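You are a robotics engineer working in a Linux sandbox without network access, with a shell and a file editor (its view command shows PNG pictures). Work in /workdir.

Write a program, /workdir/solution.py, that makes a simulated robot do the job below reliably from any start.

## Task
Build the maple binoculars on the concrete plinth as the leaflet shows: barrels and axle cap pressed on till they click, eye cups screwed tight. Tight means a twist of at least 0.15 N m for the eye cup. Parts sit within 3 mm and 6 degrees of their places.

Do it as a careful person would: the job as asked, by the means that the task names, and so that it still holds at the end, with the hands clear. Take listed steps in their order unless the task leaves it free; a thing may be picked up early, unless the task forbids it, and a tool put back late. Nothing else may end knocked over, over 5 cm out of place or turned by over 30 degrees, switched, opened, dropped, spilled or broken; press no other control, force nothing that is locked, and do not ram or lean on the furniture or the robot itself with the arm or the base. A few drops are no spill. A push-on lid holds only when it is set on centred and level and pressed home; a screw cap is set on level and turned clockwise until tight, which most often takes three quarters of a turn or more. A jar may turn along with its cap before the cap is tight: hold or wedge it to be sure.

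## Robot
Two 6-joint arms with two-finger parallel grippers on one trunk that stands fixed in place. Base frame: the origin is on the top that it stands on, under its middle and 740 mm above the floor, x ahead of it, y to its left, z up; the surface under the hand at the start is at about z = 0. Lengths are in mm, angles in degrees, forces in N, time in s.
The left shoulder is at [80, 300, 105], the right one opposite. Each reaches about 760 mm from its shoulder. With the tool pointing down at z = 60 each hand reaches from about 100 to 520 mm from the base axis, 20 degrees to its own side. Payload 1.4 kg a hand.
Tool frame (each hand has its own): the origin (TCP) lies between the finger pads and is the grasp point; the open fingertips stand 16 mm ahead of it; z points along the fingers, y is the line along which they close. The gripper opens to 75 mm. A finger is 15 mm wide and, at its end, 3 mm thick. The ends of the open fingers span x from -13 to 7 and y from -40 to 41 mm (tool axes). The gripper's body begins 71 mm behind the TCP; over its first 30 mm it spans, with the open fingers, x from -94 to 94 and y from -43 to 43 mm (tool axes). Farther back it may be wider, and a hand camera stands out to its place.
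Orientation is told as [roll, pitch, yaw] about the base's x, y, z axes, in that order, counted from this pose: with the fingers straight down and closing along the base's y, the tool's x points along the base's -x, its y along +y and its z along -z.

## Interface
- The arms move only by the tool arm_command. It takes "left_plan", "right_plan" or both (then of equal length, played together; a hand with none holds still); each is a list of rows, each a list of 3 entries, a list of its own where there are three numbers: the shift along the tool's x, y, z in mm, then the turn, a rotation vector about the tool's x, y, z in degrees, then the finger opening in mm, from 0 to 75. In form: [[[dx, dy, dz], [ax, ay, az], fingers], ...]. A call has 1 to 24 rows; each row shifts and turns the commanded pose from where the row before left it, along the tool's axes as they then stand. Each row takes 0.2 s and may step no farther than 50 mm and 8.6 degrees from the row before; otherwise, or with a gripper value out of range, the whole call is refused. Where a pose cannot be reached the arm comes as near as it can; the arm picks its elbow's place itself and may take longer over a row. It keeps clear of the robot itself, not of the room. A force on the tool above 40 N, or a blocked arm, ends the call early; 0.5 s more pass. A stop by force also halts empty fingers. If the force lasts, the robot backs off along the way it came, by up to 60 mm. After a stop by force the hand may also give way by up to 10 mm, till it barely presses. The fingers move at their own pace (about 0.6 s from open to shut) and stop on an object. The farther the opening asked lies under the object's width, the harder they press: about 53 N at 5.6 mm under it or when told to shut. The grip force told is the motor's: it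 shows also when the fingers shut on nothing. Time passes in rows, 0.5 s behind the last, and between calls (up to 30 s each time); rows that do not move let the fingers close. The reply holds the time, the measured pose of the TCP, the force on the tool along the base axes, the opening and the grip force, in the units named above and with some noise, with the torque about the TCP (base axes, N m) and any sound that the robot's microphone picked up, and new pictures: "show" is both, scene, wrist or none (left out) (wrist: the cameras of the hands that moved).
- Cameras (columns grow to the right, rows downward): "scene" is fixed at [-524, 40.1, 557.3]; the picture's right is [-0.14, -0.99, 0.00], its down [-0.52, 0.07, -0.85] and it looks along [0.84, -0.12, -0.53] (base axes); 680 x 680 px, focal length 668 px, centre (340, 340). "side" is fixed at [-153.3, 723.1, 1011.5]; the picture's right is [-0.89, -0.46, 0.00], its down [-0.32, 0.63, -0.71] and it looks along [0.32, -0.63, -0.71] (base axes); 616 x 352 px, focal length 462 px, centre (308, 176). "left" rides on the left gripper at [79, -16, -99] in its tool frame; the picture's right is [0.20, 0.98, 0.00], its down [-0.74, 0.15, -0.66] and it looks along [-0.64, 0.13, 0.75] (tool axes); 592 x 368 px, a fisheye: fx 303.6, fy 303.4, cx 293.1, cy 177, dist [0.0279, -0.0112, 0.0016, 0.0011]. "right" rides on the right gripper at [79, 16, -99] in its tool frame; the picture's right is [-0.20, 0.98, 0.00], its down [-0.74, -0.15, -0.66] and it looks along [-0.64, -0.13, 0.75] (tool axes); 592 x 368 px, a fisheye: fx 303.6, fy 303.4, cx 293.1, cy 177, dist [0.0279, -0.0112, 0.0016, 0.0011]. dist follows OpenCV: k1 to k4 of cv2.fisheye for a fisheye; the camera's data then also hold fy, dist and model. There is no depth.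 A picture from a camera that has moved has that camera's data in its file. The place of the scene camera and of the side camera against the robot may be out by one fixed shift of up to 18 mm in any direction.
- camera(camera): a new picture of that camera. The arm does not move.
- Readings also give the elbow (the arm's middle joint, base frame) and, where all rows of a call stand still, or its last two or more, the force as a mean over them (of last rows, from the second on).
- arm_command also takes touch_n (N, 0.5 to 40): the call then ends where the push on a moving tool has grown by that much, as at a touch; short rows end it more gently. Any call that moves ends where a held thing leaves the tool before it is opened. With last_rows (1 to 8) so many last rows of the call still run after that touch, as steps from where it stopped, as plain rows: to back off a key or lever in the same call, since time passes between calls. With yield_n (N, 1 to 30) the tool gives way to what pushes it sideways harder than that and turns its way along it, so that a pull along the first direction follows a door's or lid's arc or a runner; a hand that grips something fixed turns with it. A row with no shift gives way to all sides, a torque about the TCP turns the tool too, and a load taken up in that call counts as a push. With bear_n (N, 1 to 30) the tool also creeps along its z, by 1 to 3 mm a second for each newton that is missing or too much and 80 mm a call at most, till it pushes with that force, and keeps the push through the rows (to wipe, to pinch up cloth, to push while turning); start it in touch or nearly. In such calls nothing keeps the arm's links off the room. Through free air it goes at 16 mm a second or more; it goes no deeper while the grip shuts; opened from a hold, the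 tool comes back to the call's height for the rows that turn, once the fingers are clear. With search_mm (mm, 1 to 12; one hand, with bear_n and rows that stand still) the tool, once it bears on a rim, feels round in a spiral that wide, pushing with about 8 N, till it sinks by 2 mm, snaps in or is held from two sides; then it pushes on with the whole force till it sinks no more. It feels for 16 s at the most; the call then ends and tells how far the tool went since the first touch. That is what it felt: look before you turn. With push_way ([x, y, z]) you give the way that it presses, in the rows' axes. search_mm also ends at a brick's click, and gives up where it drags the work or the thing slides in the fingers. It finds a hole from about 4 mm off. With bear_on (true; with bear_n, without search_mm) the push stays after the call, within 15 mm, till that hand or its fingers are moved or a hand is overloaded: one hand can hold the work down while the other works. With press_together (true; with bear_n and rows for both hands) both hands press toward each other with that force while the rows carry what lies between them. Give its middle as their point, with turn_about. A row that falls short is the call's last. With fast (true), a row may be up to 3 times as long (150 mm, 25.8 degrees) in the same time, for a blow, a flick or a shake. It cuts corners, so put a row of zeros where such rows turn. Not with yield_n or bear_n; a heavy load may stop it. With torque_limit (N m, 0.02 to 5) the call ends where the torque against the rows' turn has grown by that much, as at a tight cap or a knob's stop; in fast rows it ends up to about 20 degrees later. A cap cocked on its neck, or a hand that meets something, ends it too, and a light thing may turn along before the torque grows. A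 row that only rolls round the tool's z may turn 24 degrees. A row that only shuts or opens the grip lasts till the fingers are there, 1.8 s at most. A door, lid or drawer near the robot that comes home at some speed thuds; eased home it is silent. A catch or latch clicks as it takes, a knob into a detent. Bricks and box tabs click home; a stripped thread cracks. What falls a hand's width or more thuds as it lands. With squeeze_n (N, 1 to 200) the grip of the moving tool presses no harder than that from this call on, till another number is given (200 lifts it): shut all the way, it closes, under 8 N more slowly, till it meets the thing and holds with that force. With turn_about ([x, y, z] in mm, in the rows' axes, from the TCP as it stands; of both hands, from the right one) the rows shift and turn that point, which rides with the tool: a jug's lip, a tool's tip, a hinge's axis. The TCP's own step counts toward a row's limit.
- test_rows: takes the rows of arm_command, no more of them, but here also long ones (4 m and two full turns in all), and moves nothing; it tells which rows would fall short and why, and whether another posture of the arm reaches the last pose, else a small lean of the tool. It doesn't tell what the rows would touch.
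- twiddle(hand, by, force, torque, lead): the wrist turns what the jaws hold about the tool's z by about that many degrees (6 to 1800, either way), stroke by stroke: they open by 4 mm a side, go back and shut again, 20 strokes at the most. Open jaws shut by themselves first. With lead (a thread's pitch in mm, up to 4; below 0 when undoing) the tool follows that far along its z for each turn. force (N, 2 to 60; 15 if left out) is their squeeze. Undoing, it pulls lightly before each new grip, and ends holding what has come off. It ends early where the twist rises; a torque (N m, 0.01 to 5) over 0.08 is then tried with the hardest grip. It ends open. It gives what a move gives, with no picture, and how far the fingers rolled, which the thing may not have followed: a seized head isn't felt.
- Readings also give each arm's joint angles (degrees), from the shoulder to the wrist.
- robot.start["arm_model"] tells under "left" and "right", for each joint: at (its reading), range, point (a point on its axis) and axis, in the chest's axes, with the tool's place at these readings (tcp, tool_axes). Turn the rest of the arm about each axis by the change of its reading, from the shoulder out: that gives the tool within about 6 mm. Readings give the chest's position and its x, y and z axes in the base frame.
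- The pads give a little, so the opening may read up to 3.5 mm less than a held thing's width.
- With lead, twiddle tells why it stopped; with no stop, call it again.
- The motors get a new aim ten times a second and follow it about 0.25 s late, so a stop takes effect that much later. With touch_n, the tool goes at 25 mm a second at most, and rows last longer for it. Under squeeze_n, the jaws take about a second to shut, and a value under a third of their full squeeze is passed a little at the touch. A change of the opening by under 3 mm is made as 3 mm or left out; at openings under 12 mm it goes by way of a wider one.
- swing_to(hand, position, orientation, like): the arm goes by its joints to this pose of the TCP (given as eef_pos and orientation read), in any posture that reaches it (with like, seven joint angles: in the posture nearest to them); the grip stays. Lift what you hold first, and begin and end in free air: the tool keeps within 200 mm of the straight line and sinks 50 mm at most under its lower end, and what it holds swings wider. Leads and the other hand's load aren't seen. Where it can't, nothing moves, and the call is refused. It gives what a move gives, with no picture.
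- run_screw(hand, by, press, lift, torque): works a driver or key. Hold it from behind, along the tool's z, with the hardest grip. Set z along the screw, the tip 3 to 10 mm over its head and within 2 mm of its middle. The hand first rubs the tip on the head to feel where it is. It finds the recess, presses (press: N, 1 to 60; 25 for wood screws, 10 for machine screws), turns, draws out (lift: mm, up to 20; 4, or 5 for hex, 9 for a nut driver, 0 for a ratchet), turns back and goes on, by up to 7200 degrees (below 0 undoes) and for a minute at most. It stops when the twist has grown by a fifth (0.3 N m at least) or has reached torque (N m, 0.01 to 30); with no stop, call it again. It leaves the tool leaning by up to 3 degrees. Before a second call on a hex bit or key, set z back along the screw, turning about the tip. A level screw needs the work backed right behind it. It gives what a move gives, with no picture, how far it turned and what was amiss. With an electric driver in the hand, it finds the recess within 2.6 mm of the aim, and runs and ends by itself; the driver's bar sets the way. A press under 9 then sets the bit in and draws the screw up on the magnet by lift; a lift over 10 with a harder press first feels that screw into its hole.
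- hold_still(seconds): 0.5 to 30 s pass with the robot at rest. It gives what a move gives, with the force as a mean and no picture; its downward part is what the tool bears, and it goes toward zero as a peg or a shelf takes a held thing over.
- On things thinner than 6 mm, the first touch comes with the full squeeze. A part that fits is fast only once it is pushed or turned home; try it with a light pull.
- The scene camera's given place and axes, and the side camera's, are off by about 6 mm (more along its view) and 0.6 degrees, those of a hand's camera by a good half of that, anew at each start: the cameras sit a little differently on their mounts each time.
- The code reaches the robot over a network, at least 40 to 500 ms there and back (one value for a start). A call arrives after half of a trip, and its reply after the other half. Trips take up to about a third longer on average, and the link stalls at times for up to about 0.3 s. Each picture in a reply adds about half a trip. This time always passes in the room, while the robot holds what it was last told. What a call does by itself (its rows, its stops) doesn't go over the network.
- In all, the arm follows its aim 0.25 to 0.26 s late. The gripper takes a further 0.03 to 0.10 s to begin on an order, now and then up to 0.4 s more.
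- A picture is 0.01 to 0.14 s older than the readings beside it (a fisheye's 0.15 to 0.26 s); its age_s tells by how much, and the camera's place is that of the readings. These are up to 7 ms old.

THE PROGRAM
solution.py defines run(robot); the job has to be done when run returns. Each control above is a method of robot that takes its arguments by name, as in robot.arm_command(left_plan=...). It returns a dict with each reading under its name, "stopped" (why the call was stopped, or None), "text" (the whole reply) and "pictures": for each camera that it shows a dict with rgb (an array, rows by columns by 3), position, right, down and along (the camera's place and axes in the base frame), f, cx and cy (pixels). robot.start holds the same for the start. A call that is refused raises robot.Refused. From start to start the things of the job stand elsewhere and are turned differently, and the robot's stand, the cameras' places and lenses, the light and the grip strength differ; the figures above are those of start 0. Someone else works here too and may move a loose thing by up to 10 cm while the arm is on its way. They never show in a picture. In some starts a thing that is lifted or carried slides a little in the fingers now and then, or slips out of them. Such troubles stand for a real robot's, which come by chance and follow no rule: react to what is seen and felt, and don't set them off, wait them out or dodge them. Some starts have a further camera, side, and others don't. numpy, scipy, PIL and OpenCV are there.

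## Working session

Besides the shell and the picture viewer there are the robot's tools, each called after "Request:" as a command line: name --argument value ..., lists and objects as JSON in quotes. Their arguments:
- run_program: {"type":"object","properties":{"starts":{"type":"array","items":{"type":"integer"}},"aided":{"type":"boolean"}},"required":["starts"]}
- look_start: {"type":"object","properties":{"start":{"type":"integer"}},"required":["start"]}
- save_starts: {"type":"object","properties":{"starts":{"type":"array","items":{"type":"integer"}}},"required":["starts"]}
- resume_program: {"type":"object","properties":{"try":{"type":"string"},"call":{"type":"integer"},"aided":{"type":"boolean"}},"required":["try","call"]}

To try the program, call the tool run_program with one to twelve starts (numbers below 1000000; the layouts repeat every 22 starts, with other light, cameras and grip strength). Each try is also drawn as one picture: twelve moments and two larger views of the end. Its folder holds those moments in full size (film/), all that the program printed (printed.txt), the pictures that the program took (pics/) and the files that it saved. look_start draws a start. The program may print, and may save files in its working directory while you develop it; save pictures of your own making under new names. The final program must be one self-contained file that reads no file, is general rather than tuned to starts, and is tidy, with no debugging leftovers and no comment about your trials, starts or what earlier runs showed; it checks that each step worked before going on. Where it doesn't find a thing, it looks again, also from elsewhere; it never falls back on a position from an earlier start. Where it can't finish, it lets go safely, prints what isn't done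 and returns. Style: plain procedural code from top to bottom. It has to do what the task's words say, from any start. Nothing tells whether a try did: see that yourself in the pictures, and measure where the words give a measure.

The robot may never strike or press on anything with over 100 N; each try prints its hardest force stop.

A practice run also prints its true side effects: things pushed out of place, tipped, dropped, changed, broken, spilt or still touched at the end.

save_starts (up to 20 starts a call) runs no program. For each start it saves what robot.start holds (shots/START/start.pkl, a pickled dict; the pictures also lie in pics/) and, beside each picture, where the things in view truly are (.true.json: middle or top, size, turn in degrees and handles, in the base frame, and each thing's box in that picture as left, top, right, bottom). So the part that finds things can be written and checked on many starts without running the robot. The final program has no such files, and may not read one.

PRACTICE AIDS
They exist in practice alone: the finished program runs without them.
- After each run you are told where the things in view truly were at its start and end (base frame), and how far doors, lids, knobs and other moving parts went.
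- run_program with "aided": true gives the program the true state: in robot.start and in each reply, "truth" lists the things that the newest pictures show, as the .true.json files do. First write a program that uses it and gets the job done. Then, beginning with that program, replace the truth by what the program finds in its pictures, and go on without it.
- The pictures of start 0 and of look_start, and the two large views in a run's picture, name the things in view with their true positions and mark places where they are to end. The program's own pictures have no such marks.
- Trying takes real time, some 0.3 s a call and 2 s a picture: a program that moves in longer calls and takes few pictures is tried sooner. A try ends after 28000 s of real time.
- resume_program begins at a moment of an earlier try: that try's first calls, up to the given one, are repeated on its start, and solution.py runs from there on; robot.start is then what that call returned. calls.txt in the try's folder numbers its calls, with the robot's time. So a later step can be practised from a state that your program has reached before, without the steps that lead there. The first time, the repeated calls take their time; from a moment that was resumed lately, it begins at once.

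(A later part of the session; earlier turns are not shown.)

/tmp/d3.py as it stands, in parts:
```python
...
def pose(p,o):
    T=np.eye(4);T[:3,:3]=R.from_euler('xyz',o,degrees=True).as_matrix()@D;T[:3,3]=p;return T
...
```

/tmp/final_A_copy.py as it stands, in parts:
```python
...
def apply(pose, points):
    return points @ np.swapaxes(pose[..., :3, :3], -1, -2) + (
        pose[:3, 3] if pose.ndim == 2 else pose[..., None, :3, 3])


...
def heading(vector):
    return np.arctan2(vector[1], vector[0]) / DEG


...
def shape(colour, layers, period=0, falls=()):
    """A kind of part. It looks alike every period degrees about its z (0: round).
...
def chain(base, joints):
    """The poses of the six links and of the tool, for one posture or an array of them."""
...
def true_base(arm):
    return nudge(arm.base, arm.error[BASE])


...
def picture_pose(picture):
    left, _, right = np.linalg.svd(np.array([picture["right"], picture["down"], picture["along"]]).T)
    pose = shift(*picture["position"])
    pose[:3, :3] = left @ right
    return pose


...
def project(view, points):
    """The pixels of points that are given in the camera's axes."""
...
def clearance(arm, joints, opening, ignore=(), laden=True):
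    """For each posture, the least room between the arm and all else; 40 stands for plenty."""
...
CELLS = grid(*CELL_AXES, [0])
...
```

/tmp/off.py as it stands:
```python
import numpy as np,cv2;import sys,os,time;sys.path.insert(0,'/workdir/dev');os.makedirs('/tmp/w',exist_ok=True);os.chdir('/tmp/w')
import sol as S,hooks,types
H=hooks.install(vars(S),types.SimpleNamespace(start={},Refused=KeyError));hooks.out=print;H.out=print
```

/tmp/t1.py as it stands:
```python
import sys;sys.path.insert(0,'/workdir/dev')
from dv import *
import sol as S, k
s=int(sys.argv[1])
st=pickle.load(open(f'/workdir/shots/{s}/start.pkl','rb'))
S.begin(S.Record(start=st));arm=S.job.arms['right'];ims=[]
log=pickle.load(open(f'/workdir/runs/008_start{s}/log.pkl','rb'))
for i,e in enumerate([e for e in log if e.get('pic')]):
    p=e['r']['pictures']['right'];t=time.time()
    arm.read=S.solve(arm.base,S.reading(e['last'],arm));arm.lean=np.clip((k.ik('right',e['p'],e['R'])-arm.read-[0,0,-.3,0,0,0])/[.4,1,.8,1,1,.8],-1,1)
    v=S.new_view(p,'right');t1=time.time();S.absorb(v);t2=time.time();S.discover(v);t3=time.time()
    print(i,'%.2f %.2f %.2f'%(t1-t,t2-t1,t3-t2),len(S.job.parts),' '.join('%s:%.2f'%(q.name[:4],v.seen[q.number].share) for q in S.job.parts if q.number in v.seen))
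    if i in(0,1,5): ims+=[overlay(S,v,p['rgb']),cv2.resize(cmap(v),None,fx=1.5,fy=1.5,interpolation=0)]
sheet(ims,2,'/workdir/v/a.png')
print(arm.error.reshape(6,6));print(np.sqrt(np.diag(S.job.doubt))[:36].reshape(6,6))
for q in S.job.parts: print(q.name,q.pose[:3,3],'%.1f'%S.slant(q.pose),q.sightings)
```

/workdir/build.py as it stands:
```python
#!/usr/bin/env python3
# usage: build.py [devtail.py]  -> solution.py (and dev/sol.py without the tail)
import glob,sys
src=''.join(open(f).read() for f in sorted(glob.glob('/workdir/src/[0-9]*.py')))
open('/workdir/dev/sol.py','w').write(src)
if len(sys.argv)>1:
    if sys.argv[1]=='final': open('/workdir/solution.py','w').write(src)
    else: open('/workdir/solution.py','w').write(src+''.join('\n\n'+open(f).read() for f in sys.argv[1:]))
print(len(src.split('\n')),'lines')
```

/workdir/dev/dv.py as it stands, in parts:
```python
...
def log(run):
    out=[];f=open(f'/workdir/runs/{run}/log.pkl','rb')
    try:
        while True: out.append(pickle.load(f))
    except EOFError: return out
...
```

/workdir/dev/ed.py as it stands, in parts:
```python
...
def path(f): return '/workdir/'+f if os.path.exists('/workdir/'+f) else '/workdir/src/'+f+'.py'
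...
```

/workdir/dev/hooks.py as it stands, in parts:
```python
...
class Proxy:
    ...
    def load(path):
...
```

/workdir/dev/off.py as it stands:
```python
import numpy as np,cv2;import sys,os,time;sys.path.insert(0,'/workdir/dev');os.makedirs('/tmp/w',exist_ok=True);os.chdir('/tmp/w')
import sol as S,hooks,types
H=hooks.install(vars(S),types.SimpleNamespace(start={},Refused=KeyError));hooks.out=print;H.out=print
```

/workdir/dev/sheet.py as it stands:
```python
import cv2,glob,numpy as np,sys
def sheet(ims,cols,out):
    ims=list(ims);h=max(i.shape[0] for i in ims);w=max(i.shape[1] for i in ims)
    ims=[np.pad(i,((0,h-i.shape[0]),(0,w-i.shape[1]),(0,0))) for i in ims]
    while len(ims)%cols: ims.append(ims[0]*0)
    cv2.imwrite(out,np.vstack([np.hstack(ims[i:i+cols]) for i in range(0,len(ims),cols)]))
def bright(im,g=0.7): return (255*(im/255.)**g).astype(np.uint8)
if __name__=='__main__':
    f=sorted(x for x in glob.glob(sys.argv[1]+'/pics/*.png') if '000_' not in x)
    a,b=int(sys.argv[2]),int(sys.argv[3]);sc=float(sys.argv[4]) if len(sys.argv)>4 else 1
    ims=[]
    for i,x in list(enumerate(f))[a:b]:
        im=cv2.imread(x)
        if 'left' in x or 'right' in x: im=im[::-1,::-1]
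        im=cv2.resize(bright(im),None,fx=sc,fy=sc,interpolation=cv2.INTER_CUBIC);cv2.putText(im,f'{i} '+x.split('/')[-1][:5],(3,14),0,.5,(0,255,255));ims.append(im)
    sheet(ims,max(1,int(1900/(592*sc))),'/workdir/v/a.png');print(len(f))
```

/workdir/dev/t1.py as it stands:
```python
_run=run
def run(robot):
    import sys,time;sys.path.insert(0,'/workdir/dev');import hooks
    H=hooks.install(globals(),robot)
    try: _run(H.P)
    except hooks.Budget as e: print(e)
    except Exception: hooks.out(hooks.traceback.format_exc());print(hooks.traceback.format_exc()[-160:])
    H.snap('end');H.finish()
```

```bash
cd /workdir; cat src/8_build.py
```

```text
# ---------------------------------------------------------------- the leaflet

def leaflet_steps(base):
    """The steps in their order. Sides count from the plinth's label: -1 is left, 1 is right.

    A part goes over or into its guides (a step, and x and z of the guide's top) till it lies on its bed.
    """
    steps = []

    def step(name, guides, bed, level, side=0):
        steps.append(Record(name=name, guides=guides, bed=bed, level=level, side=side, number=len(steps),
                            meant=None, part=None, done=False))
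        return steps[-1]

    sides = (-1, 1)
    hoods = {side: step("lens hood", [(base, side * BARREL_X, 32)], base, 22) for side in sides}
    for side in sides:
        step("lens", [(hoods[side], 0, 33)], hoods[side], 25.7)
    pegs = {side: (step("barrel", [(hoods[side], 0, 33)], hoods[side], 25.7), 0, 75) for side in sides}
    bridge = step("bridge", [pegs[-1], pegs[1]], pegs[-1][0], 52)
    pins = {side: (step("prism housing", [pegs[side]], bridge, 10, side), 20, 78) for side in sides}
    yoke = step("yoke", [pins[-1], pins[1]], pins[-1][0], 32)
    focus = step("focus ring", [(bridge, 0, 74)], yoke, 11)
    dioptre = step("dioptre ring", [pins[1]], yoke, 11)
    step("axle cap", [(bridge, 0, 74)], focus, 13)
    left = step("long eyepiece", [pins[-1]], yoke, 11)
    right = step("short eyepiece", [pins[1]], dioptre, 12)
    step("eye cup", [pins[-1]], left, 26)
    step("eye cup", [pins[1]], right, 14)
    return steps


def standing(step):
    return step.part.pose if step.part else seat(step)[0]


def seat(step):
    """Where a step's part belongs, as the parts under it now stand, and how far above that it meets its guides."""
    tops = np.array([apply(standing(guide), np.array([x, 0, z])) for guide, x, z in step.guides])
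    bed = standing(step.bed)
    facing = heading(tops[1] - tops[0]) if len(tops) > 1 else heading(bed[:, 0]) + 180 * (step.side > 0)
    level = (bed @ [*apply(inv(bed), tops.mean(0))[:2], step.level, 1])[2]
    return shift(*tops.mean(0)[:2], level) @ turn(2, facing), tops[:, 2].max() - level


DROP = {"lens": 3}  # let go this far above the seat, as the fingers cannot follow
THREAD = {"eye cup": 3.7}  # rests this far above the seat till it is screwed down
PRESSED = ("barrel", "axle cap")
HOVER = 4.5
CHAMFERS = 1.2  # how far a part goes down over its guides' top before it has to fit
SWAY = [0.3, 0.3, 0.02, 0.05, 0.05, 0.1]  # how a guide may move from one picture to the next
PLAY = 0.8  # between a part and its guide
ENTERED = 1.8  # a part that has gone this far below the top of its guides is on them
LEDGES = 14  # and so much farther down it has passed all that it can catch on


def grip_for(step, part, pose):
    """The best way to take a part from this pose straight to its seat, once the steps before are done; or None."""
    if lies(pose):
        return None
    before = [other for other in job.steps[:step.number] if not other.part]
    gone = [other for other in job.parts if not other.built and other.name in {s.name for s in before} - {step.name}]
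    job.planned = [fixture(SHAPES[other.name], seat(other)[0]) for other in before]
    place, depth = seat(step)
    goals = shift(z=DROP.get(part.name, 0)) @ place @ spins(part.form, 20)
    ways = holds(part, pose, gone)
    for way in ways:
        way.cost += np.maximum(way.tilts - 30, 0) / 3  # the flatter the hand, the less its camera tells of rims
    grip = best_grip(part, ways, goals, depth + 3, gone)
    job.planned = []
    return grip


# ---------------------------------------------------------------- moving a part to where it can be taken

def spots(part, arms):
    """Free places on the table for a part, the handiest for these arms first."""
    room = free_room(part) - part.form.size * 0.75
    radii = [norm(CELLS - arm.base[:3, 3], axis=1) for arm in job.arms.values()]
    mover = np.min([norm(CELLS - arm.base[:3, 3], axis=1) for arm in arms], 0)
    plinth = job.base.part
    builder = radii[np.argmin([norm(plinth.pose[:3, 3] - arm.base[:3, 3]) for arm in job.arms.values()])]
    cost = 150 / np.clip(room, 1, 60) + ((mover - 340) / 150) ** 2 + ((builder - 320) / 150) ** 2
    cost += 3 * np.exp(-distance_to(plinth.form.layers, apply(inv(plinth.pose), CELLS)) / 60)
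    cost[(room < 15) | (CELLS[:, 0] < 20)] = np.inf
    while np.isfinite(cost.min()):
        spot = CELLS[cost.argmin()]
        cost[norm(CELLS - spot, axis=1) < 35] = np.inf
        yield spot


def set_downs(part, spot, pose):
    """The poses in which a part that is taken from a pose may be let go to stand on a spot. From lying, it may lean."""
    if lies(pose):
        leaning = [tipped(part.form, lean, heading(-pose[2])) for lean in (0, 14, 28)]
        return np.vstack([shift(*spot) @ turn(2, ALL_ROUND[::2]) @ rest for rest in leaning])
    return shift(*spot) @ turn(2, job.random.uniform(0, 360, 1) if part.form.period else ALL_ROUND)


def best_move(step, part):
    """The grip that moves a part, standing it up if it lies, to where it is easily taken to its seat; or None."""
    def standing_on(spot):
        grip = best_grip(part, ways, set_downs(part, spot, part.pose), 10)
        return grip, grip and grip_for(step, part, at_rest(part.form, grip.goal))

    def lying_on(spot):
        lying = shift(*-part.pose[:2, 3]) @ part.pose
        if on_head(part.pose):  # tipped this far, it falls on its side
            lying = np.vstack([tipped(part.form, angle, 0) @ spins(part.form, 15) for angle in (94, 106)])
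        grip = best_grip(part, ways, shift(*spot) @ turn(2, job.random.uniform(0, 360, 1)) @ lying, 10)
        rest = at_rest(part.form, grip.goal) if grip else None
        return grip, grip and best_grip(part, holds(part, rest), set_downs(part, spot, rest), 10)

    ways, options = holds(part, part.pose), []
    if not ways:
        return None
    for attempt in [standing_on] * (not on_head(part.pose)) + [lying_on] * lies(part.pose):
        for spot in itertools.islice(spots(part, [way.arm for way in ways]), 24):
            grip, onward = attempt(spot)
            if onward:
                grip.cost, grip.onward_cost = grip.cost + onward.cost, onward.cost
                options.append(grip)
            if len(options) == 4:
                break
        if options:
            break
    return cheapest(options)


def tracks(part, middle):
    """Shifts along the table that take a part into easier reach or freer room, each with its gain, the best first."""
    shifts = np.vstack([turn(2, ALL_ROUND)[:, :3, 0] * length for length in (35, 65)])
    places = middle + np.linspace(0, 1, 5)[:, None, None] * shifts
    cells = np.round((places - CELLS[0]) / CELL).astype(int)
    room = free_room(part).reshape(MAP_SHAPE)[cells[..., 0], cells[..., 1]] - 0.75 * part.form.size
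    radius = np.min([norm(places - arm.base[:3, 3], axis=-1) for arm in job.arms.values()], 0)
    cost = np.maximum(np.abs(radius - 380) - 120, 0) / 2 - np.minimum(room, 40) / 4
    gains = cost[0] - cost[-1] - np.maximum(np.minimum(room[0], 5) - room.min(0), 0)
    return [(gains[i], shifts[i]) for i in np.argsort(-gains) if gains[i] > 4]


# How far behind a part's edge and how far below its top the fingertips may go to push it, and the cost of that.
HOOKS = np.array([(7, -1, 10), (11, 1, 6), (16, 3, 2), (16, 7, 0)])


def hook_behind(arm, part, edge, track):
    """The easiest pose of the shut fingers behind a point of a part's upper edge, to draw it along a track."""
    hooks, tilts, rolls = grid(range(len(HOOKS)), (0, 20, 35, 48, 54, 58, 61), (-105, -90, 0, 90, 105)).T
    behind, below, cost = HOOKS[hooks.astype(int)].T
    tools = pointing(heading(edge - arm.base[:3, 3]), tilts) @ turn(2, rolls)
    behind = behind + 6 * np.abs(tools[:, :3, 0] @ unit(track))
    tools[:, :3, 3] = edge - np.outer(behind, unit(track)) - np.outer(below, UP)
    tools = tools @ shift(z=-6) @ inv(PINCH)
    cost = np.where(room_to(arm, part.form, inv(part.pose) @ tools, 0) > 0, cost + 27 + tilts / 15 + wariness(tools), np.inf)
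    for share in (0, 0.5, 1):
        fine = np.isfinite(cost)
        cost[fine] += hand_cost(arm, shift(*share * track) @ tools[fine], 0, ignore=[part]) / 2
    return Record(part=part, arm=arm, tool=inv(part.pose) @ tools[cost.argmin()], track=track, cost=cost.min())


def best_push(part):
    """The best way to push a part to where it is easier to grip; or None."""
    body = apply(part.pose, np.vstack(part.form.body))
    middle = np.r_[body[:, :2].mean(0), min(body[:, 2].max(), 50)]
    sides, options = ConvexHull(body[:, :2]).equations, []
    for gain, track in tracks(part, middle):
        if options and cheapest(options).cost < 30 - gain:
            break
        way = unit(track)
        facing = np.maximum(-sides[:, :2] @ way[:2], 0.01)
        for aside in (0, -0.3, 0.3) if part.form.period else (0,):
            point = middle + aside * part.form.size * np.cross(UP, way)
            depths = -(sides[:, :2] @ point[:2] + sides[:, 2]) / facing
            for arm in job.arms.values() if depths.min() > 0 and facing[depths.argmin()] > 0.75 else []:
                push = hook_behind(arm, part, point - depths.min() * way, track)
                push.cost += 10 * abs(aside) + 20 * (1 - facing[depths.argmin()]) - gain
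                options += [push] if np.isfinite(push.cost) else []
    return cheapest(options)


def push_along(push):
    """Hooks the shut fingers behind a part and draws it along the table. It has to be looked for afterwards."""
    arm, part = push.arm, push.part
    job.tried.append(part.pose @ push.tool)

    def over(height):
        return shift(z=height) @ part.pose @ push.tool @ PINCH

    take_over(arm)
    arm.opening = 0.0
    travel(arm, way_to(arm, over(8))[0])
    sight(arm, part)
    free_move(arm, way_to(arm, over(8)))
    sight(arm, part)
    drive(arm, straight(arm, over(8)))
    settle(arm, PINCH, over(8), weighing(np.eye(4), [2, 2, 3, 3, 3, 4]), 3)
    down = straight(arm, over(0), 2)
    along = glide(arm, down[-1], PINCH, shift(*push.track + 12 * unit(push.track)) @ over(0), 4)
    path = np.vstack([down, down[-1:], down[-1:], along])
    forces = np.clip(np.arange(len(path)) - len(down) + 1, 0, 2)
    command(arm, [aim + strain_for(arm, joints, force) for aim, joints, force in zip(leading(arm, path)[0], path, forces)])
    lose(part, part.pose[:3, 3] + push.track)
    leave(arm)


CRAMPED = 26  # a way to carry or push a part that costs more than this is likely to fail


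def easing(step, part, ignore=None):
    """The best way to carry a part to a better place, else to push it, were a neighbour not there; or None."""
    parts = job.parts
    job.parts = [other for other in parts if other is not ignore]
    try:
        move = best_move(step, part)
        return move if move and move.cost < CRAMPED else cheapest([move, best_push(part)])
    finally:
        job.parts = parts


def move_nearer(step, part):
    """Moves a part that cannot be taken straight to its seat, or first a part that is in its way. Tells whether it could."""
    move = easing(step, part)
    for other in sorted(job.parts, key=lambda other: norm((other.pose - part.pose)[:3, 3]))[1:4]:
        later = [later for later in job.steps if later.name == other.name and not later.part]
        if later and not other.built and (not move or move.part is part and move.cost > CRAMPED):
            freed = easing(step, part, other)
            if freed and (not move or freed.cost < move.cost - 8):
                move = best_move(later[0], other) or move
    if move and "track" in vars(move):
        push_along(move)
    elif move:
        pick(move)
        put_down(move.arm)
    return bool(move)


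def set_aside(arm):
    """Puts the held part back on the table: standing on a handy spot, else where it was taken, else leaning or lying.

    While another thing is missing, only the place where it was taken is known to be free.
    """
    part = held_by(arm)
    way = Record(arm=arm, tools=inv(in_hand(part))[None], cost=np.zeros(1), width=part.width)
    places = list(itertools.islice(spots(part, [arm]), 24))
    choices = [shift(*spot) @ turn(2, ALL_ROUND) for spot in places]
    if norm(touch_down(part.form, part.taken_from) - part.taken_from) < 5:
        choices.insert(0 if lacking() else len(choices), part.taken_from[None])
    leaning = [np.array([tipped(part.form, lean, side) for side in ALL_ROUND[::2]]) for lean in (12, 25)]
    for poses, spot in itertools.product(leaning + [rest @ spins(part.form, 30) for rest in part.form.fallen], places):
        choices.append(np.vstack([shift(*spot) @ turn(2, yaw) @ poses for yaw in ALL_ROUND[::2]]))
    for poses in choices:
        grip = best_grip(part, [way], poses, 10)
        if grip:
            part.planned = grip.goal @ grip.tool
            return put_down(arm)
    raise Trouble(f"there is no place to put the {part.name} down")


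# ---------------------------------------------------------------- putting a part on

def best_spin(arm, step):
    """How to turn the held part about its axis so that the hand has the most room at the seat."""
    part = held_by(arm)
    (place, depth), options = seat(step), spins(part.form, 10)
    tools = shift(z=DROP.get(part.name, 0)) @ place @ options @ inv(in_hand(part))
    cost = hand_cost(arm, tools, part.width + 10, depth + 3)
    planned = np.array([norm(rotvec(tool @ inv(part.planned))) for tool in tools])
    return options[np.argmin(np.minimum(cost, 50) + planned / 30)]


def off_seat(part, step):
    """How a part stands against its seat: x, y and z in the seat's axes, and its turn about the vertical."""
    pose = inv(seat(step)[0]) @ world_pose(part)
    return np.r_[pose[:3, 3], wrap(heading(pose[:, 0]), part.form.period) if part.form.period else 0]


def by_seat(step, spin, offset):
    """The pose that stands against the seat by such an offset."""
    return seat(step)[0] @ shift(*offset[:3]) @ turn(2, offset[3]) @ spin


def level_out(arm, goal):
    """Takes the held part to a pose, minding its slant more than its place."""
    part = held_by(arm)
    free_move(arm, straight(arm, goal))
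    settle(arm, in_hand(part), goal, weighing(np.eye(4), [1.5, 1.5, 2, 0.7, 0.7, 1 if part.form.period else 6]))
    part.least_slant = slant(world_pose(part))


def check_plinth(view):
    """The bare plinth is a loose thing, too. It has to show plainly where it is thought to be."""
    plinth = job.base.part
    if plinth.number not in view.seen or view.seen[plinth.number].share < 0.7:
        lose(plinth, plinth.pose[:3, 3])
        raise Trouble("the plinth is not where it was")


def bring_over(arm, step):
    """Carries the held part to just above its guides. Gives its turn about its axis."""
    spin = best_spin(arm, step)

    def over(height):
        return by_seat(step, spin, [0, 0, seat(step)[1] + height, 0])

    travel(arm, way_to(arm, over(HOVER))[0])
    check_hold(arm)
    free_move(arm, way_to(arm, over(HOVER)))
    view = check_hold(arm)
    if step.number == 0:
        check_plinth(view)
    level_out(arm, over(HOVER))
    return spin


def shoulder_sweep(arm, point):
    """How the shoulder shifts and turns the hand at this point for each mm that it raises it."""
    sweep = jacobian(chain(true_base(arm), posture(arm)), point)[:, 1]
    return sweep / sweep[2]


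def dip(arm, distance):
    """Lowers the held part by the shoulder alone, which stirs no other joint."""
    start = posture(arm)
    rate = jacobian(chain(true_base(arm), start), world_pose(held_by(arm))[:3, 3])[2, 1]
    drive(arm, np.linspace(start, start - np.eye(6)[1] * distance / rate, 4)[1:])


def line_up(arm, step, spin, offset):
    """Holds the part so that a dip takes it through this offset. Gives the offset that it will truly pass."""
    part = held_by(arm)
    tolerances = [0.25, 0.25, 1.5, 3, 3, {0: 8, 180: 0.3, 360: 0.8}[part.form.period]]
    for attempt in range(9):
        for guide, _, _ in step.guides:
            add_doubt(guide.part, SWAY)
        check_hold(arm)
        entry = by_seat(step, spin, offset)
        sweep = shoulder_sweep(arm, entry[:3, 3])
        weights = weighing(np.eye(4), tolerances) @ (np.eye(6) - np.outer(sweep * [1, 1, 0, 1, 1, 1], np.eye(6)[2]))
        goal = nudge(entry, sweep * (HOVER + CHAMFERS))
        miss = gap(world_pose(part), goal)
        if norm(weights @ miss) < 1.2 + 0.1 * attempt or attempt > 1 and norm(miss[:2]) > 5:
            break
        if slant(world_pose(part)) > part.least_slant + 3:
            level_out(arm, shift(z=3) @ goal)
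        else:
            settle(arm, in_hand(part), goal, weights * 0.8, 2)
    now = off_seat(part, step)
    return now - (now[2] - offset[2]) * np.r_[sweep[:3] @ seat(step)[0][:3, :3], 0]


def strain_for(arm, joints, force):
    """How far the commands have to lead the joints for the hand to bear down with this force."""
    poses = chain(true_base(arm), joints)
    return -force * jacobian(poses, (poses[6] @ lead_point(arm))[:3, 3])[2] / DEG / 1000 / STIFFNESS


def press(arm, forces):
    """Presses the held part straight down with each force in turn, unless it slides off. Tells whether it has clicked."""
    joints, start, job.heard = posture(arm), world_pose(held_by(arm)), ""
    rest = rest_aim(arm, joints) + friction(arm, joints) * (JOINTS == 1)
    for low, high in zip((0,) + forces, forces):
        command(arm, [rest + strain_for(arm, joints, force) for force in np.linspace(low, high, 5)[1:]])
        if job.heard or arm.aim is None or norm(gap(start, world_pose(held_by(arm)))[:2]) > 4:
            break
    relax(arm)
    return "snap" in job.heard or "click" in job.heard


def slide_home(arm, step, spin, offset):
    """Lowers the part down its guides. Tells whether it is on them at all.

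    Where it stops short it is jiggled. Off a ledge, such as a pin's shoulder or the axle's top, it is lifted for that.
    """
    part, goal = held_by(arm), DROP.get(step.name, 0) + THREAD.get(step.name, 0)
    mouth, aim, stops = seat(step)[1] - ENTERED, np.array(offset), 0
    while stops < 9:
        height = off_seat(part, step)[2]
        aim[2] = max(goal - 2, height - (14 if height > mouth - LEDGES else 40))
        drive(arm, straight(arm, by_seat(step, spin, aim), 3))
        before, height = height, off_seat(part, step)[2]
        if height < min(goal + 1.3 + 0.35 * stops, mouth):
            return True
        if height < min(aim[2] + 3, before - 5):
            continue
        aim = offset + job.random.normal(size=4) * [1, 1, 0, 1.5] * (stops > 0)
        stops += 1
        if height > goal + 6:
            aim[2] = height + 4
            drive(arm, straight(arm, by_seat(step, spin, aim), 2))
            check_hold(arm)
            settle(arm, in_hand(part), by_seat(step, spin, aim), weighing(np.eye(4), [0.5, 0.5, 1.5, 2, 2, 4]), 4)
    if off_seat(part, step)[2] < mouth - 2:
        raise Trouble(f"the {part.name} sticks on its way down")
    return False


def engage(arm, step, spin):
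    """Tries the held part on its guides till it slides down them, or clicks home.

    A picture leaves the part's place in doubt, most of all along the line of sight. That doubt is kept as a cloud
    of possible errors, which each blocked try thins out by where and how high it was blocked.
    """
    part = held_by(arm)
    (place, depth), gripped = seat(step), part.pose
    sight_line = unit(place[:3, 3] + depth * UP - (tool_pose(arm) @ mount(arm))[:3, 3]) @ place[:3, :3]
    errors = job.random.normal(size=(2000, 4)) * [0.35, 0.35, 0.7, 0.3]
    errors[::3] *= [3.5, 3.5, 1.5, 2.5]
    errors += np.outer(job.random.standard_t(4, 2000), np.r_[sight_line, 0])
    belief = np.ones(len(errors))
    span = part.form.layers[0].x1 * (len(step.guides) > 1)

    def fits(offsets):
        miss = offsets[..., None, :] + errors
        return 1 / (1 + (np.hypot(miss[..., 0], np.abs(miss[..., 1]) + span * DEG * np.abs(miss[..., 3])) / PLAY) ** 6)

    def height():
        return off_seat(part, step)[2] - depth

    for _ in range(12):
        options = -errors[job.random.choice(len(errors), 150, p=belief / belief.sum())] * [1, 1, 0, span > 0]
        wanted = options[np.argmax(fits(options) @ belief)] + [0, 0, depth - CHAMFERS, 0]
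        offset = line_up(arm, step, spin, wanted)
        if step.name in PRESSED and norm(gap(gripped, part.pose)[:3]) > 2:
            raise Trouble(f"the {part.name} has slid in the fingers")
        if step.name in PRESSED and norm((offset - wanted)[:2]) > 1:
            continue
        dip(arm, max(height(), 0) + 5)
        blocked_at = height()
        if step.name in PRESSED:
            if press(arm, (10, 17, 23, 29, 35)):
                return
        else:
            if height() > -3:
                press(arm, (4,))
            if min(blocked_at, height()) < -ENTERED and slide_home(arm, step, spin, wanted):
                return
        belief *= (1.04 - fits(offset)) * (0.1 + np.exp(-0.5 * (blocked_at + errors[:, 2]) ** 2))
        dip(arm, min(height(), 0) - HOVER - 1.5)
    raise Trouble(f"the {part.name} does not go on")


SETTLING = [0.7, 0.7, 1, 0.7, 0.7, 1.5]  # how a part may come to rest on its guides


def resting(step):
    return shift(z=THREAD.get(step.name, 0)) @ seat(step)[0]


def find_on_guides(arm, step, part):
    """Looks at what height a part has come to rest on its guides. Tells how plainly its edges and colour show there."""
    def fit_at(height):
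        part.pose = shift(z=height) @ resting(step)
        reset_doubt(part, np.multiply(SETTLING, 1.5))
        return try_part(view, part) or Record(share=0)

    part.built = True
    view = look(arm)
    part.built = False
    fit = view.seen.get(part.number)
    if not fit or fit.share < 0.7:
        fit = fit_at(max(np.arange(0, seat(step)[1] + 3, 3), key=lambda height: fit_at(height).share - 0.2 * (height > 0)))
        if fit.share > 0.5:
            use_fit(view, part, fit)
    return min(fit.share, 4 * colour_share(view, part, seen_pose(view, part), part.form.colour))


def count_as_built(step, part):
    if off_seat(part, step)[2] > THREAD.get(step.name, 0) + 3 or slant(part.pose) > 5:
        raise Trouble(f"the {part.name} has stuck above its seat")
    part.built, step.part = True, part


def put_on(arm, step):
    part = held_by(arm)
    engage(arm, step, bring_over(arm, step))
    let_go(arm, resting(step), SETTLING)
    leave(arm)
    if find_on_guides(arm, step, part) < 0.2:
        lose(part, part.pose[:3, 3])
        raise Trouble(f"the {part.name} has not stayed on")
    count_as_built(step, part)


# ---------------------------------------------------------------- screwing

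STROKE_STEP = 5  # degrees for a row
TIGHT = 0.5  # N m as read, of which up to 0.2 is the joints' friction


def turning_poses(part, yaws, tilt):
    """Tool poses round an upright part's axis."""
    return shift(*part.pose[:3, 3]) @ site_tools(SITES[part.name][0], np.asarray(yaws), tilt)


def best_stroke(part):
    """The arm, tilt and yaws, in clockwise order, of the longest easy turn about a part's axis."""
    yaws, options = np.arange(540, -180, -STROKE_STEP), []
    for arm, tilt in itertools.product(job.arms.values(), range(10, 40, 5)):
        cost = hand_cost(arm, turning_poses(part, yaws[:len(yaws) // 2], tilt), SITES[part.name][0].width + 12, ignore=[part])
        for count in (7, 11, 15, 19):
            worst = np.lib.stride_tricks.sliding_window_view(np.tile(cost, 2), count).max(1)
            first = worst.argmin()
            options.append(Record(arm=arm, tilt=tilt, yaws=yaws[first:first + count],
                                  cost=worst[first] + 100 / count + tilt / 5 + (arm is not job.working)))
    if not np.isfinite(cheapest(options).cost):
        raise Trouble(f"there is no room to turn the {part.name}")
    return cheapest(options)


def turn_through(arm, path):
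    """Turns the gripped part, bearing down lightly, and row by row once it resists. Tells whether it is tight."""
    aims = [aim + strain_for(arm, joints, 4) for aim, joints in zip(leading(arm, path)[0], path)]
    command(arm, aims, torque_limit=0.15)
    twists = [0, 0]
    for aim in aims[norm(path - posture(arm), axis=1).argmin() + 1:] if arm.aim is None else []:
        twists.append(command(arm, [aim, aim])[arm.name + "_wrist_torque"][2])
        if arm.aim is None:
            set_fingers(arm, 45)
            raise Trouble(f"the {arm.name} arm was stopped as it turned")
        if twists[-1] > TIGHT or min(twists[-3:]) > 0.7 * TIGHT:
            return True
    return False


def untwist(arm, part):
    """Turns a tight part back a little. That takes no torque: what it sits on returns to the middle of its play."""
    axis = shift(*part.pose[:3, 3])
    drive(arm, straight(arm, axis @ turn(2, 8) @ inv(axis) @ tool_pose(arm) @ PINCH))


def screw_tight(step):
    """Turns a step's part clockwise, stroke by stroke, till it is tight on its seat."""
    part = step.part
    stroke = best_stroke(part)
    arm, width = stroke.arm, SITES[part.name][0].width

    def postures():
        return solve(true_base(arm), turning_poses(part, stroke.yaws, stroke.tilt))

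    def start():
        return turning_poses(part, stroke.yaws[0], stroke.tilt) @ PINCH

    take_over(arm)
    arm.opening = width + 12
    travel(arm, way_to(arm, start(), [part])[0])
    look(arm)
    free_move(arm, way_to(arm, start(), [part]))
    view = look(arm)
    if part.number not in view.seen and colour_share(view, part, seen_pose(view, part), part.form.colour) < 0.3:
        step.part = None
        lose(part, part.pose[:3, 3])
        raise Trouble(f"the {part.name} has fallen off")
    free_move(arm, straight(arm, start()))
    for _ in range(60):
        add_doubt(part, [0.3, 0.3, 0.4, 0.1, 0.1, 0])
        look(arm)
        settle(arm, PINCH, start(), weighing(turn(2, stroke.yaws[0]), [1, 0.7, 1.2, 1.5, 1.5, 4]))
        set_fingers(arm, 0)
        gripped = width - 6 < arm.width < width + 2
        tight = gripped and turn_through(arm, postures()[1:])
        if tight:
            untwist(arm, part)
        set_fingers(arm, width + 12)
        if not gripped:
            raise Trouble(f"the grip on the {part.name} has failed")
        if tight:
            break
        free_move(arm, postures()[norm(postures() - posture(arm), axis=1).argmin()::-1])
    leave(arm)
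    look(arm)
    if not tight or off_seat(part, step)[2] > 2:
        raise Trouble(f"the {part.name} is not tight on its seat")
```

```bash
cd /workdir; cat src/9_run.py
```

```text
# ---------------------------------------------------------------- the job

MOST_PARTS = 20


def begin(robot):
    start = robot.start
    vars(job).clear()
    vars(job).update(robot=robot, arms={}, working=None, heard="", table_colour={}, walls=FIRST_WALLS, surveyed=False,
                     parts=[], leaflet=[], planned=[], steps=[],
                     dropped=set(), missed=[], tried=[], last_grip=np.eye(4), last_place=None,
                     doubt=np.zeros((2 * ERRORS + 6 * MOST_PARTS,) * 2), random=np.random.default_rng(0))
    job.fixtures = [fixture(POST, shift()), fixture(POLE, shift(z=55) @ turn(1, -19))]
    for i, (name, y) in enumerate((("right", -300), ("left", 300))):
        model = start["arm_model"][name]
        left, _, right = np.linalg.svd(np.array(model["tool_axes"]).T)
        tool = shift(*model["tcp"]) @ shift(z=105.1)
        tool[:3, :3] = left @ right
        camera = inv(tool) @ picture_pose(start["pictures"][name])
        arm = Record(name=name, base=shift(60, y), mount=camera, balls=hand_balls(camera[:3, 3]),
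                     slot=slice(ERRORS * i, ERRORS * (i + 1)), error=ERROR_MEAN.copy(), lead=LEAD_MEAN.copy(),
                     lead_doubt=np.diag(LEAD_SPREAD.ravel() ** 2), kick=np.array([KICK, KICK]),
                     aim=None, rows=0, read=np.zeros(6), told=np.zeros(6), opening=75.0)
        set_doubt(arm.slot, ERROR_SPREAD)
        job.arms[name] = arm
        job.fixtures.append(fixture(ARM_BASE, arm.base))
    take_readings(start)
    for arm in job.arms.values():
        arm.view = new_view(start["pictures"][arm.name], arm.name)


def loose(step):
    return [part for part in named(step.name) if not part.built]


def over_seat(step, point):
    return point is not None and norm(point[:2] - seat(step)[0][:2, 3]) < 20


def prepare(step):
    """Stands a step's part up or moves it, before the work is tall. Tells whether there is no more to do for now."""
    parts = [part for part in loose(step) if all(part is not other.meant for other in job.steps[:step.number])]
    grip = cheapest(grip_for(step, part, part.pose) for part in parts)
    step.meant = grip and grip.part
    return bool(grip) or not parts or not move_nearer(step, parts[-1])


def carry_out(step):
    """Does the next thing towards a step. Tells whether the step is done."""
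    if not step.part:
        parts = [part for part in loose(step) if over_seat(step, part.pose[:3, 3])] or loose(step)
        if not parts:
            job.missed = []
            raise Trouble(f"the {step.name} is not to be found")
        grip = cheapest(grip_for(step, part, part.pose) for part in parts)
        if not grip:
            if not any(move_nearer(step, part) for part in parts):
                lose(parts[0], parts[0].pose[:3, 3])
                raise Trouble(f"the {step.name} cannot be got at")
            return False
        move = grip.cost > 10 and best_move(step, grip.part)
        if move and move.onward_cost < grip.cost - 3:
            pick(move)
            put_down(move.arm)
            return False
        pick(grip)
        put_on(grip.arm, step)
    if step.name in THREAD:
        screw_tight(step)
    step.done = True
    return True


def free_hand():
    """Takes the working hand clear and puts down what it holds."""
    arm = job.working
    if arm:
        leave(arm)
        if held_by(arm):
            check_hold(arm)
            set_aside(arm)


def find_lost():
    """Looks for a part that has got away. One that seems to have dropped on to its guides must not be on the table, too."""
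    step = next((step for step in job.steps if not step.part), job.steps[-1])
    job.planned = []
    if step.name in lacking() and over_seat(step, job.last_place):
        part = add_part(step.name, resting(step))
        reset_doubt(part, SETTLING)
        if find_on_guides(job.working, step, part) > 0.45:
            job.planned = [fixture(part.form, part.pose)]
        forget(part)
    search([], job.last_place)
    seeming, job.planned = job.planned, []
    if seeming and step.name in lacking():
        part = add_part(step.name, seeming[0].pose)
        reset_doubt(part, SETTLING)
        if step.name not in PRESSED:
            count_as_built(step, part)
    job.missed = lacking()


def follow_plinth():
    """Takes up a plinth that has been found anew. Its label and all that is built on it go with it."""
    if "plinth" in lacking():
        job.missed = []
        raise Trouble("the plinth is not to be found")
    old, new = job.base.part, named("plinth")[0]
    if new is not old:
        new.pose = new.pose @ turn(2, 0 if new.pose[:, 0] @ old.pose[:, 0] > 0 else 180)
        job.base.part = new
        for part in job.parts:
            if part.built:
                part.pose = new.pose @ inv(old.pose) @ part.pose
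                add_doubt(part, [3, 3, 0, 0, 0, 2])


def persist(action, step):
    """Repeats an action till it is done, and sets things straight after each trouble."""
    troubles, upset = 0, False
    for _ in range(30):
        try:
            if upset:
                free_hand()
            upset = False
            if lacking() and lacking() != job.missed:
                find_lost()
            follow_plinth()
            if action(step):
                return
        except Exception as trouble:
            print(f"Trying again: {trouble}.")
            job.tried.append(job.last_grip)
            troubles, upset = troubles + 1, True
            if troubles == 12:
                break
    raise Trouble("too many tries have failed")


def finish():
    """Puts down what is held, takes the hands clear, and tells how far the job has got."""
    for _ in range(3):
        try:
            free_hand()
            for arm in job.arms.values():
                park(arm)
            break
        except Exception as trouble:
            print(f"The hands are not clear yet: {trouble}.")
    undone = [step.name for step in job.steps if not step.done] if job.steps else ["all steps"]
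    print("Not done: " + ", ".join(undone) + "." if undone else "The binoculars are built.")


def run(robot):
    begin(robot)
    try:
        survey()
        job.base = Record(part=named("plinth")[0])
        job.steps = leaflet_steps(job.base)
        for step in job.steps:
            persist(prepare, step)
        for step in job.steps:
            persist(carry_out, step)
    except Exception as trouble:
        print(f"Stopping: {trouble}.")
    finish()
```

```bash
cd /workdir; ./build.py dev/t1.py >/dev/null; cat > /tmp/q7.py <<'EOF'
exec(open('/tmp/off.py').read())
from dv import *
H.load('047_start90/st/0569_carry_out')
job=S.job; arm=job.arms['left']
print('walls',job.walls.round(2))
print('leaflet',[f.pose[:3,3].round() for f in job.leaflet], S.heading(job.leaflet[1].pose[:,0]))
for n,name,kw,r in log('047_start90'):
    if n in (512,513,514,518,519,520,521,607,608,681,706,795):
        a=np.delete(r['left_joint angles'],2)-[0,0,0,0,90,0]; a[[0,4,5]]*=-1
        poses=S.chain(S.true_base(arm),a+arm.error[S.ZERO])
        print(n,name,a.round(),'tcp',r['left_eef_pos'],'elbow',r['left_elbow'],'wrist',poses[3,:3,3].round(), 'F',r['left_force'], 'clear',S.clearance(arm,(a+arm.error[S.ZERO])[None],75).round())
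        print('     link2 corner', S.apply(poses[2],np.array([[-60,0,0],[-60,0,245]])).round())
EOF
python3 /tmp/q7.py; ls runs/047_start90 runs/047_start90/film
```

```text
walls [[   1.     -0.   1087.  ]
 [   0.85   -0.53 1161.77]
 [  -0.26   -0.96  707.52]
 [   0.     -1.    907.  ]
 [   0.      1.    515.  ]
 [   0.36    0.93  570.98]
 [   0.69    0.72  605.59]
 [   0.69    0.73  604.29]
 [   0.67   -0.74 1119.17]
 [   0.71   -0.71 1129.2 ]
 [   0.68   -0.73 1119.09]]
leaflet [array([524., -64.,   0.]), array([524., -64.,   0.])] 46.0
512 arm_command [-30.  -5. 109.  58.   1. -15.] tcp [294.1, 146.3, 125.3] elbow [56.0, 301.8, 368.0] wrist [273. 174. 369.] F [-6.1, 2.7, -3.9] clear [40.]
     link2 corner [[ 66. 292. 426.]
 [273. 174. 369.]]
513 arm_command [  2.  -0. 104.  51.   6. -42.] tcp [400.5, 262.7, 138.3] elbow [79.2, 301.0, 369.0] wrist [330. 309. 370.] F [-4.7, -9.6, -1.1] clear [40.]
     link2 corner [[ 92. 300. 428.]
 [330. 309. 370.]]
runs/047_start90:
calls.txt
film
film.png
inch.pkl
log.pkl
log.txt
ov
pics
printed.txt
solution.py
st

runs/047_start90/film:
00_0s.png
01_57s.png
02_126s.png
03_205s.png
04_317s.png
05_497s.png
06_759s.png
07_945s.png
08_1168s.png
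09_1445s.png
10_1778s.png
11_2149s.pngTraceback (most recent call last):
  File "/tmp/q7.py", line 9, in <module>
    a=np.delete(r['left_joint angles'],2)-[0,0,0,0,90,0]; a[[0,4,5]]*=-1
                ~^^^^^^^^^^^^^^^^^^^^^
KeyError: 'left_joint angles'
```

```bash
cd /workdir; sed -i "s/if n in (512.*/if n in (512,513,515,519,520,607,681,706,795) and 'left_joint angles' in r:/" /tmp/q7.py; python3 /tmp/q7.py | tail -20; ls runs/047_start90/pics | wc -l; ls runs/047_start90/pics | sed -n 1,400p | tr '\n' ' ' | cut -c1-1500
```

```text
     link2 corner [[ 92. 299. 428.]
 [330. 305. 370.]]
519 arm_command [-7. 19. 81. 77. -2. 38.] tcp [397.1, 290.7, 133.8] elbow [164.0, 287.0, 355.0] wrist [412. 259. 379.] F [-11.6, -3.5, -4.5] clear [31.]
     link2 corner [[171. 285. 416.]
 [412. 259. 379.]]
520 arm_command [-7. 19. 80. 78. -1. 38.] tcp [395.9, 290.5, 134.6] elbow [164.0, 287.0, 355.0] wrist [412. 258. 379.] F [-3.5, -2.2, -0.9] clear [31.]
     link2 corner [[171. 285. 416.]
 [412. 258. 379.]]
607 arm_command [  4.  -3. 106.  58.   2. -42.] tcp [367.7, 289.4, 134.1] elbow [66.9, 301.1, 369.0] wrist [316. 321. 374.] F [-13.4, -1.6, 0.8] clear [40.]
     link2 corner [[ 78. 300. 427.]
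 [316. 321. 374.]]
681 arm_command [  3.  -2. 105.  54.   3. -43.] tcp [389.1, 281.5, 142.6] elbow [70.1, 301.0, 368.9] wrist [320. 316. 377.] F [-7.5, -5.6, 1.9] clear [40.]
     link2 corner [[ 81. 300. 428.]
 [320. 316. 377.]]
706 arm_command [-6. 15. 84. 77. -1. 34.] tcp [382.1, 296.8, 140.9] elbow [147.1, 291.0, 360.1] wrist [396. 268. 386.] F [0.7, -0.2, 0.2] clear [40.]
     link2 corner [[155. 290. 421.]
 [396. 268. 386.]]
795 arm_command [-2.  9. 91. 76. -3. 37.] tcp [356.3, 323.3, 144.9] elbow [119.0, 298.0, 366.0] wrist [369. 290. 389.] F [-5.0, 1.1, -1.5] clear [40.]
     link2 corner [[127. 296. 426.]
 [369. 290. 389.]]
566
000_left.json 000_left.png 000_right.json 000_right.png 000_scene.json 000_scene.png 000_side.json 000_side.png 009_right.json 009_right.png 013_right.json 013_right.png 016_right.json 016_right.png 020_right.json 020_right.png 022_right.json 022_right.png 026_right.json 026_right.png 031_left.json 031_left.png 033_left.json 033_left.png 037_left.json 037_left.png 040_left.json 040_left.png 043_left.json 043_left.png 046_left.json 046_left.png 051_right.json 051_right.png 054_right.json 054_right.png 058_right.json 058_right.png 060_right.json 060_right.png 064_right.json 064_right.png 071_right.json 071_right.png 078_right.json 078_right.png 081_right.json 081_right.png 086_right.json 086_right.png 091_right.json 091_right.png 094_right.json 094_right.png 1001_right.json 1001_right.png 1003_right.json 1003_right.png 1007_right.json 1007_right.png 1010_right.json 1010_right.png 1014_left.json 1014_left.png 1019_left.json 1019_left.png 1023_left.json 1023_left.png 1027_left.json 1027_left.png 1030_left.json 1030_left.png 1032_left.json 1032_left.png 1036_left.json 1036_left.png 103_right.json 103_right.png 1042_right.json 1042_right.png 1045_right.json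 1045_right.png 1050_left.json 1050_left.png 1054_left.json 1054_left.png 1056_left.json 1056_left.png 105_right.json 105_right.png 1063_right.json 1063_right.png 1067_right.json 1067_right.png 1072_left.json 1072_left.png 1076_right.json 1076_right.png 1080_right.json 1080_right.png 1083_right.json 1083_right.png 1085_right.json
```

View /workdir/runs/047_start90/film.png

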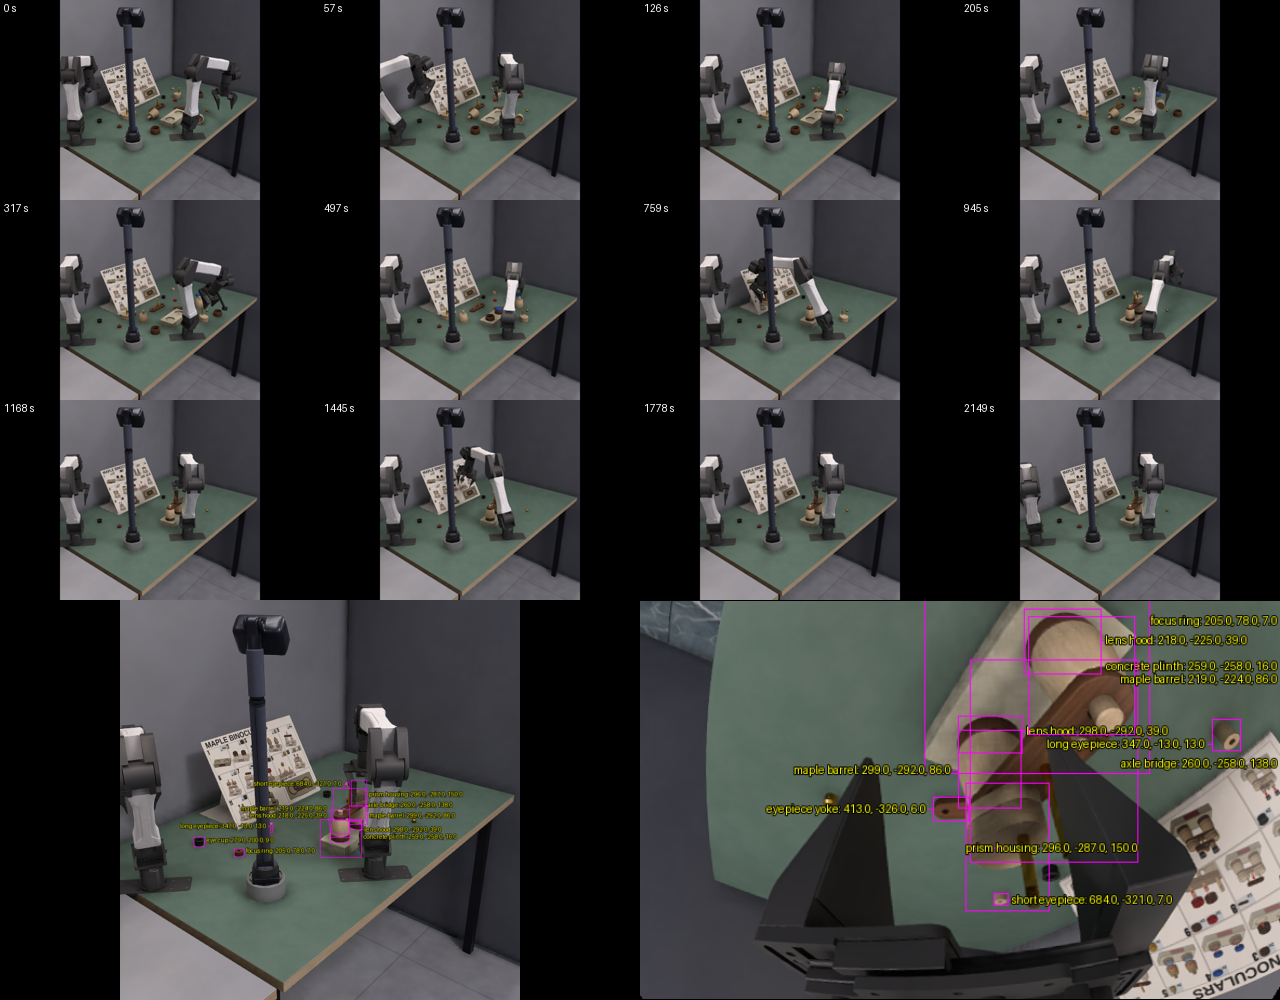

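```bash
cd /workdir; cat > /tmp/q8.py <<'EOF'
exec(open('/tmp/off.py').read())
from dv import *
import json,glob
run=sys.argv[1]
H.load(run+'/st/'+sorted(os.listdir('/workdir/runs/'+run+'/st'))[0][:-4])
job=S.job
ims=[]
files=sorted(glob.glob('/workdir/runs/%s/pics/0[0-4]*.png'%run))
for f in files:
    if f.endswith('000_left.png') or f.endswith('000_right.png') or ('right' in f): continue
    j=json.load(open(f[:-4]+'.json')); im=cv2.imread(f)
    p=dict(j); p['rgb']=im[...,::-1].copy()
    name=f.split('_')[-1][:-4]
    pose=S.picture_pose(p)
    pts=S.CELLS[np.abs(job.inland)<5]
    P=S.apply(S.inv(pose),pts)
    ok=P[:,2]>10
    if name in('left','right'):
        v=job.arms[name].view; px=S.project(v,P[ok])
    else:
        px=P[ok,:2]/P[ok,2:]*j['f']+[j['cx'],j['cy']]
    for q in px:
        if abs(q).max()<5000: cv2.circle(im,tuple(int(x) for x in q),2,(0,255,255),-1)
    cv2.putText(im,os.path.basename(f),(5,20),0,0.6,(0,255,255),2)
    c=np.zeros((400,600,3),np.uint8); s=min(600/im.shape[1],400/im.shape[0]); im=cv2.resize(im,None,fx=s,fy=s); c[:im.shape[0],:im.shape[1]]=im[:400,:600]; ims.append(c)
while len(ims)%3: ims.append(np.zeros((400,600,3),np.uint8))
cv2.imwrite('/tmp/a.png',np.vstack([np.hstack(ims[i:i+3]) for i in range(0,len(ims),3)]))
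EOF
python3 /tmp/q8.py 047_start90
```

```text
(no output)
```

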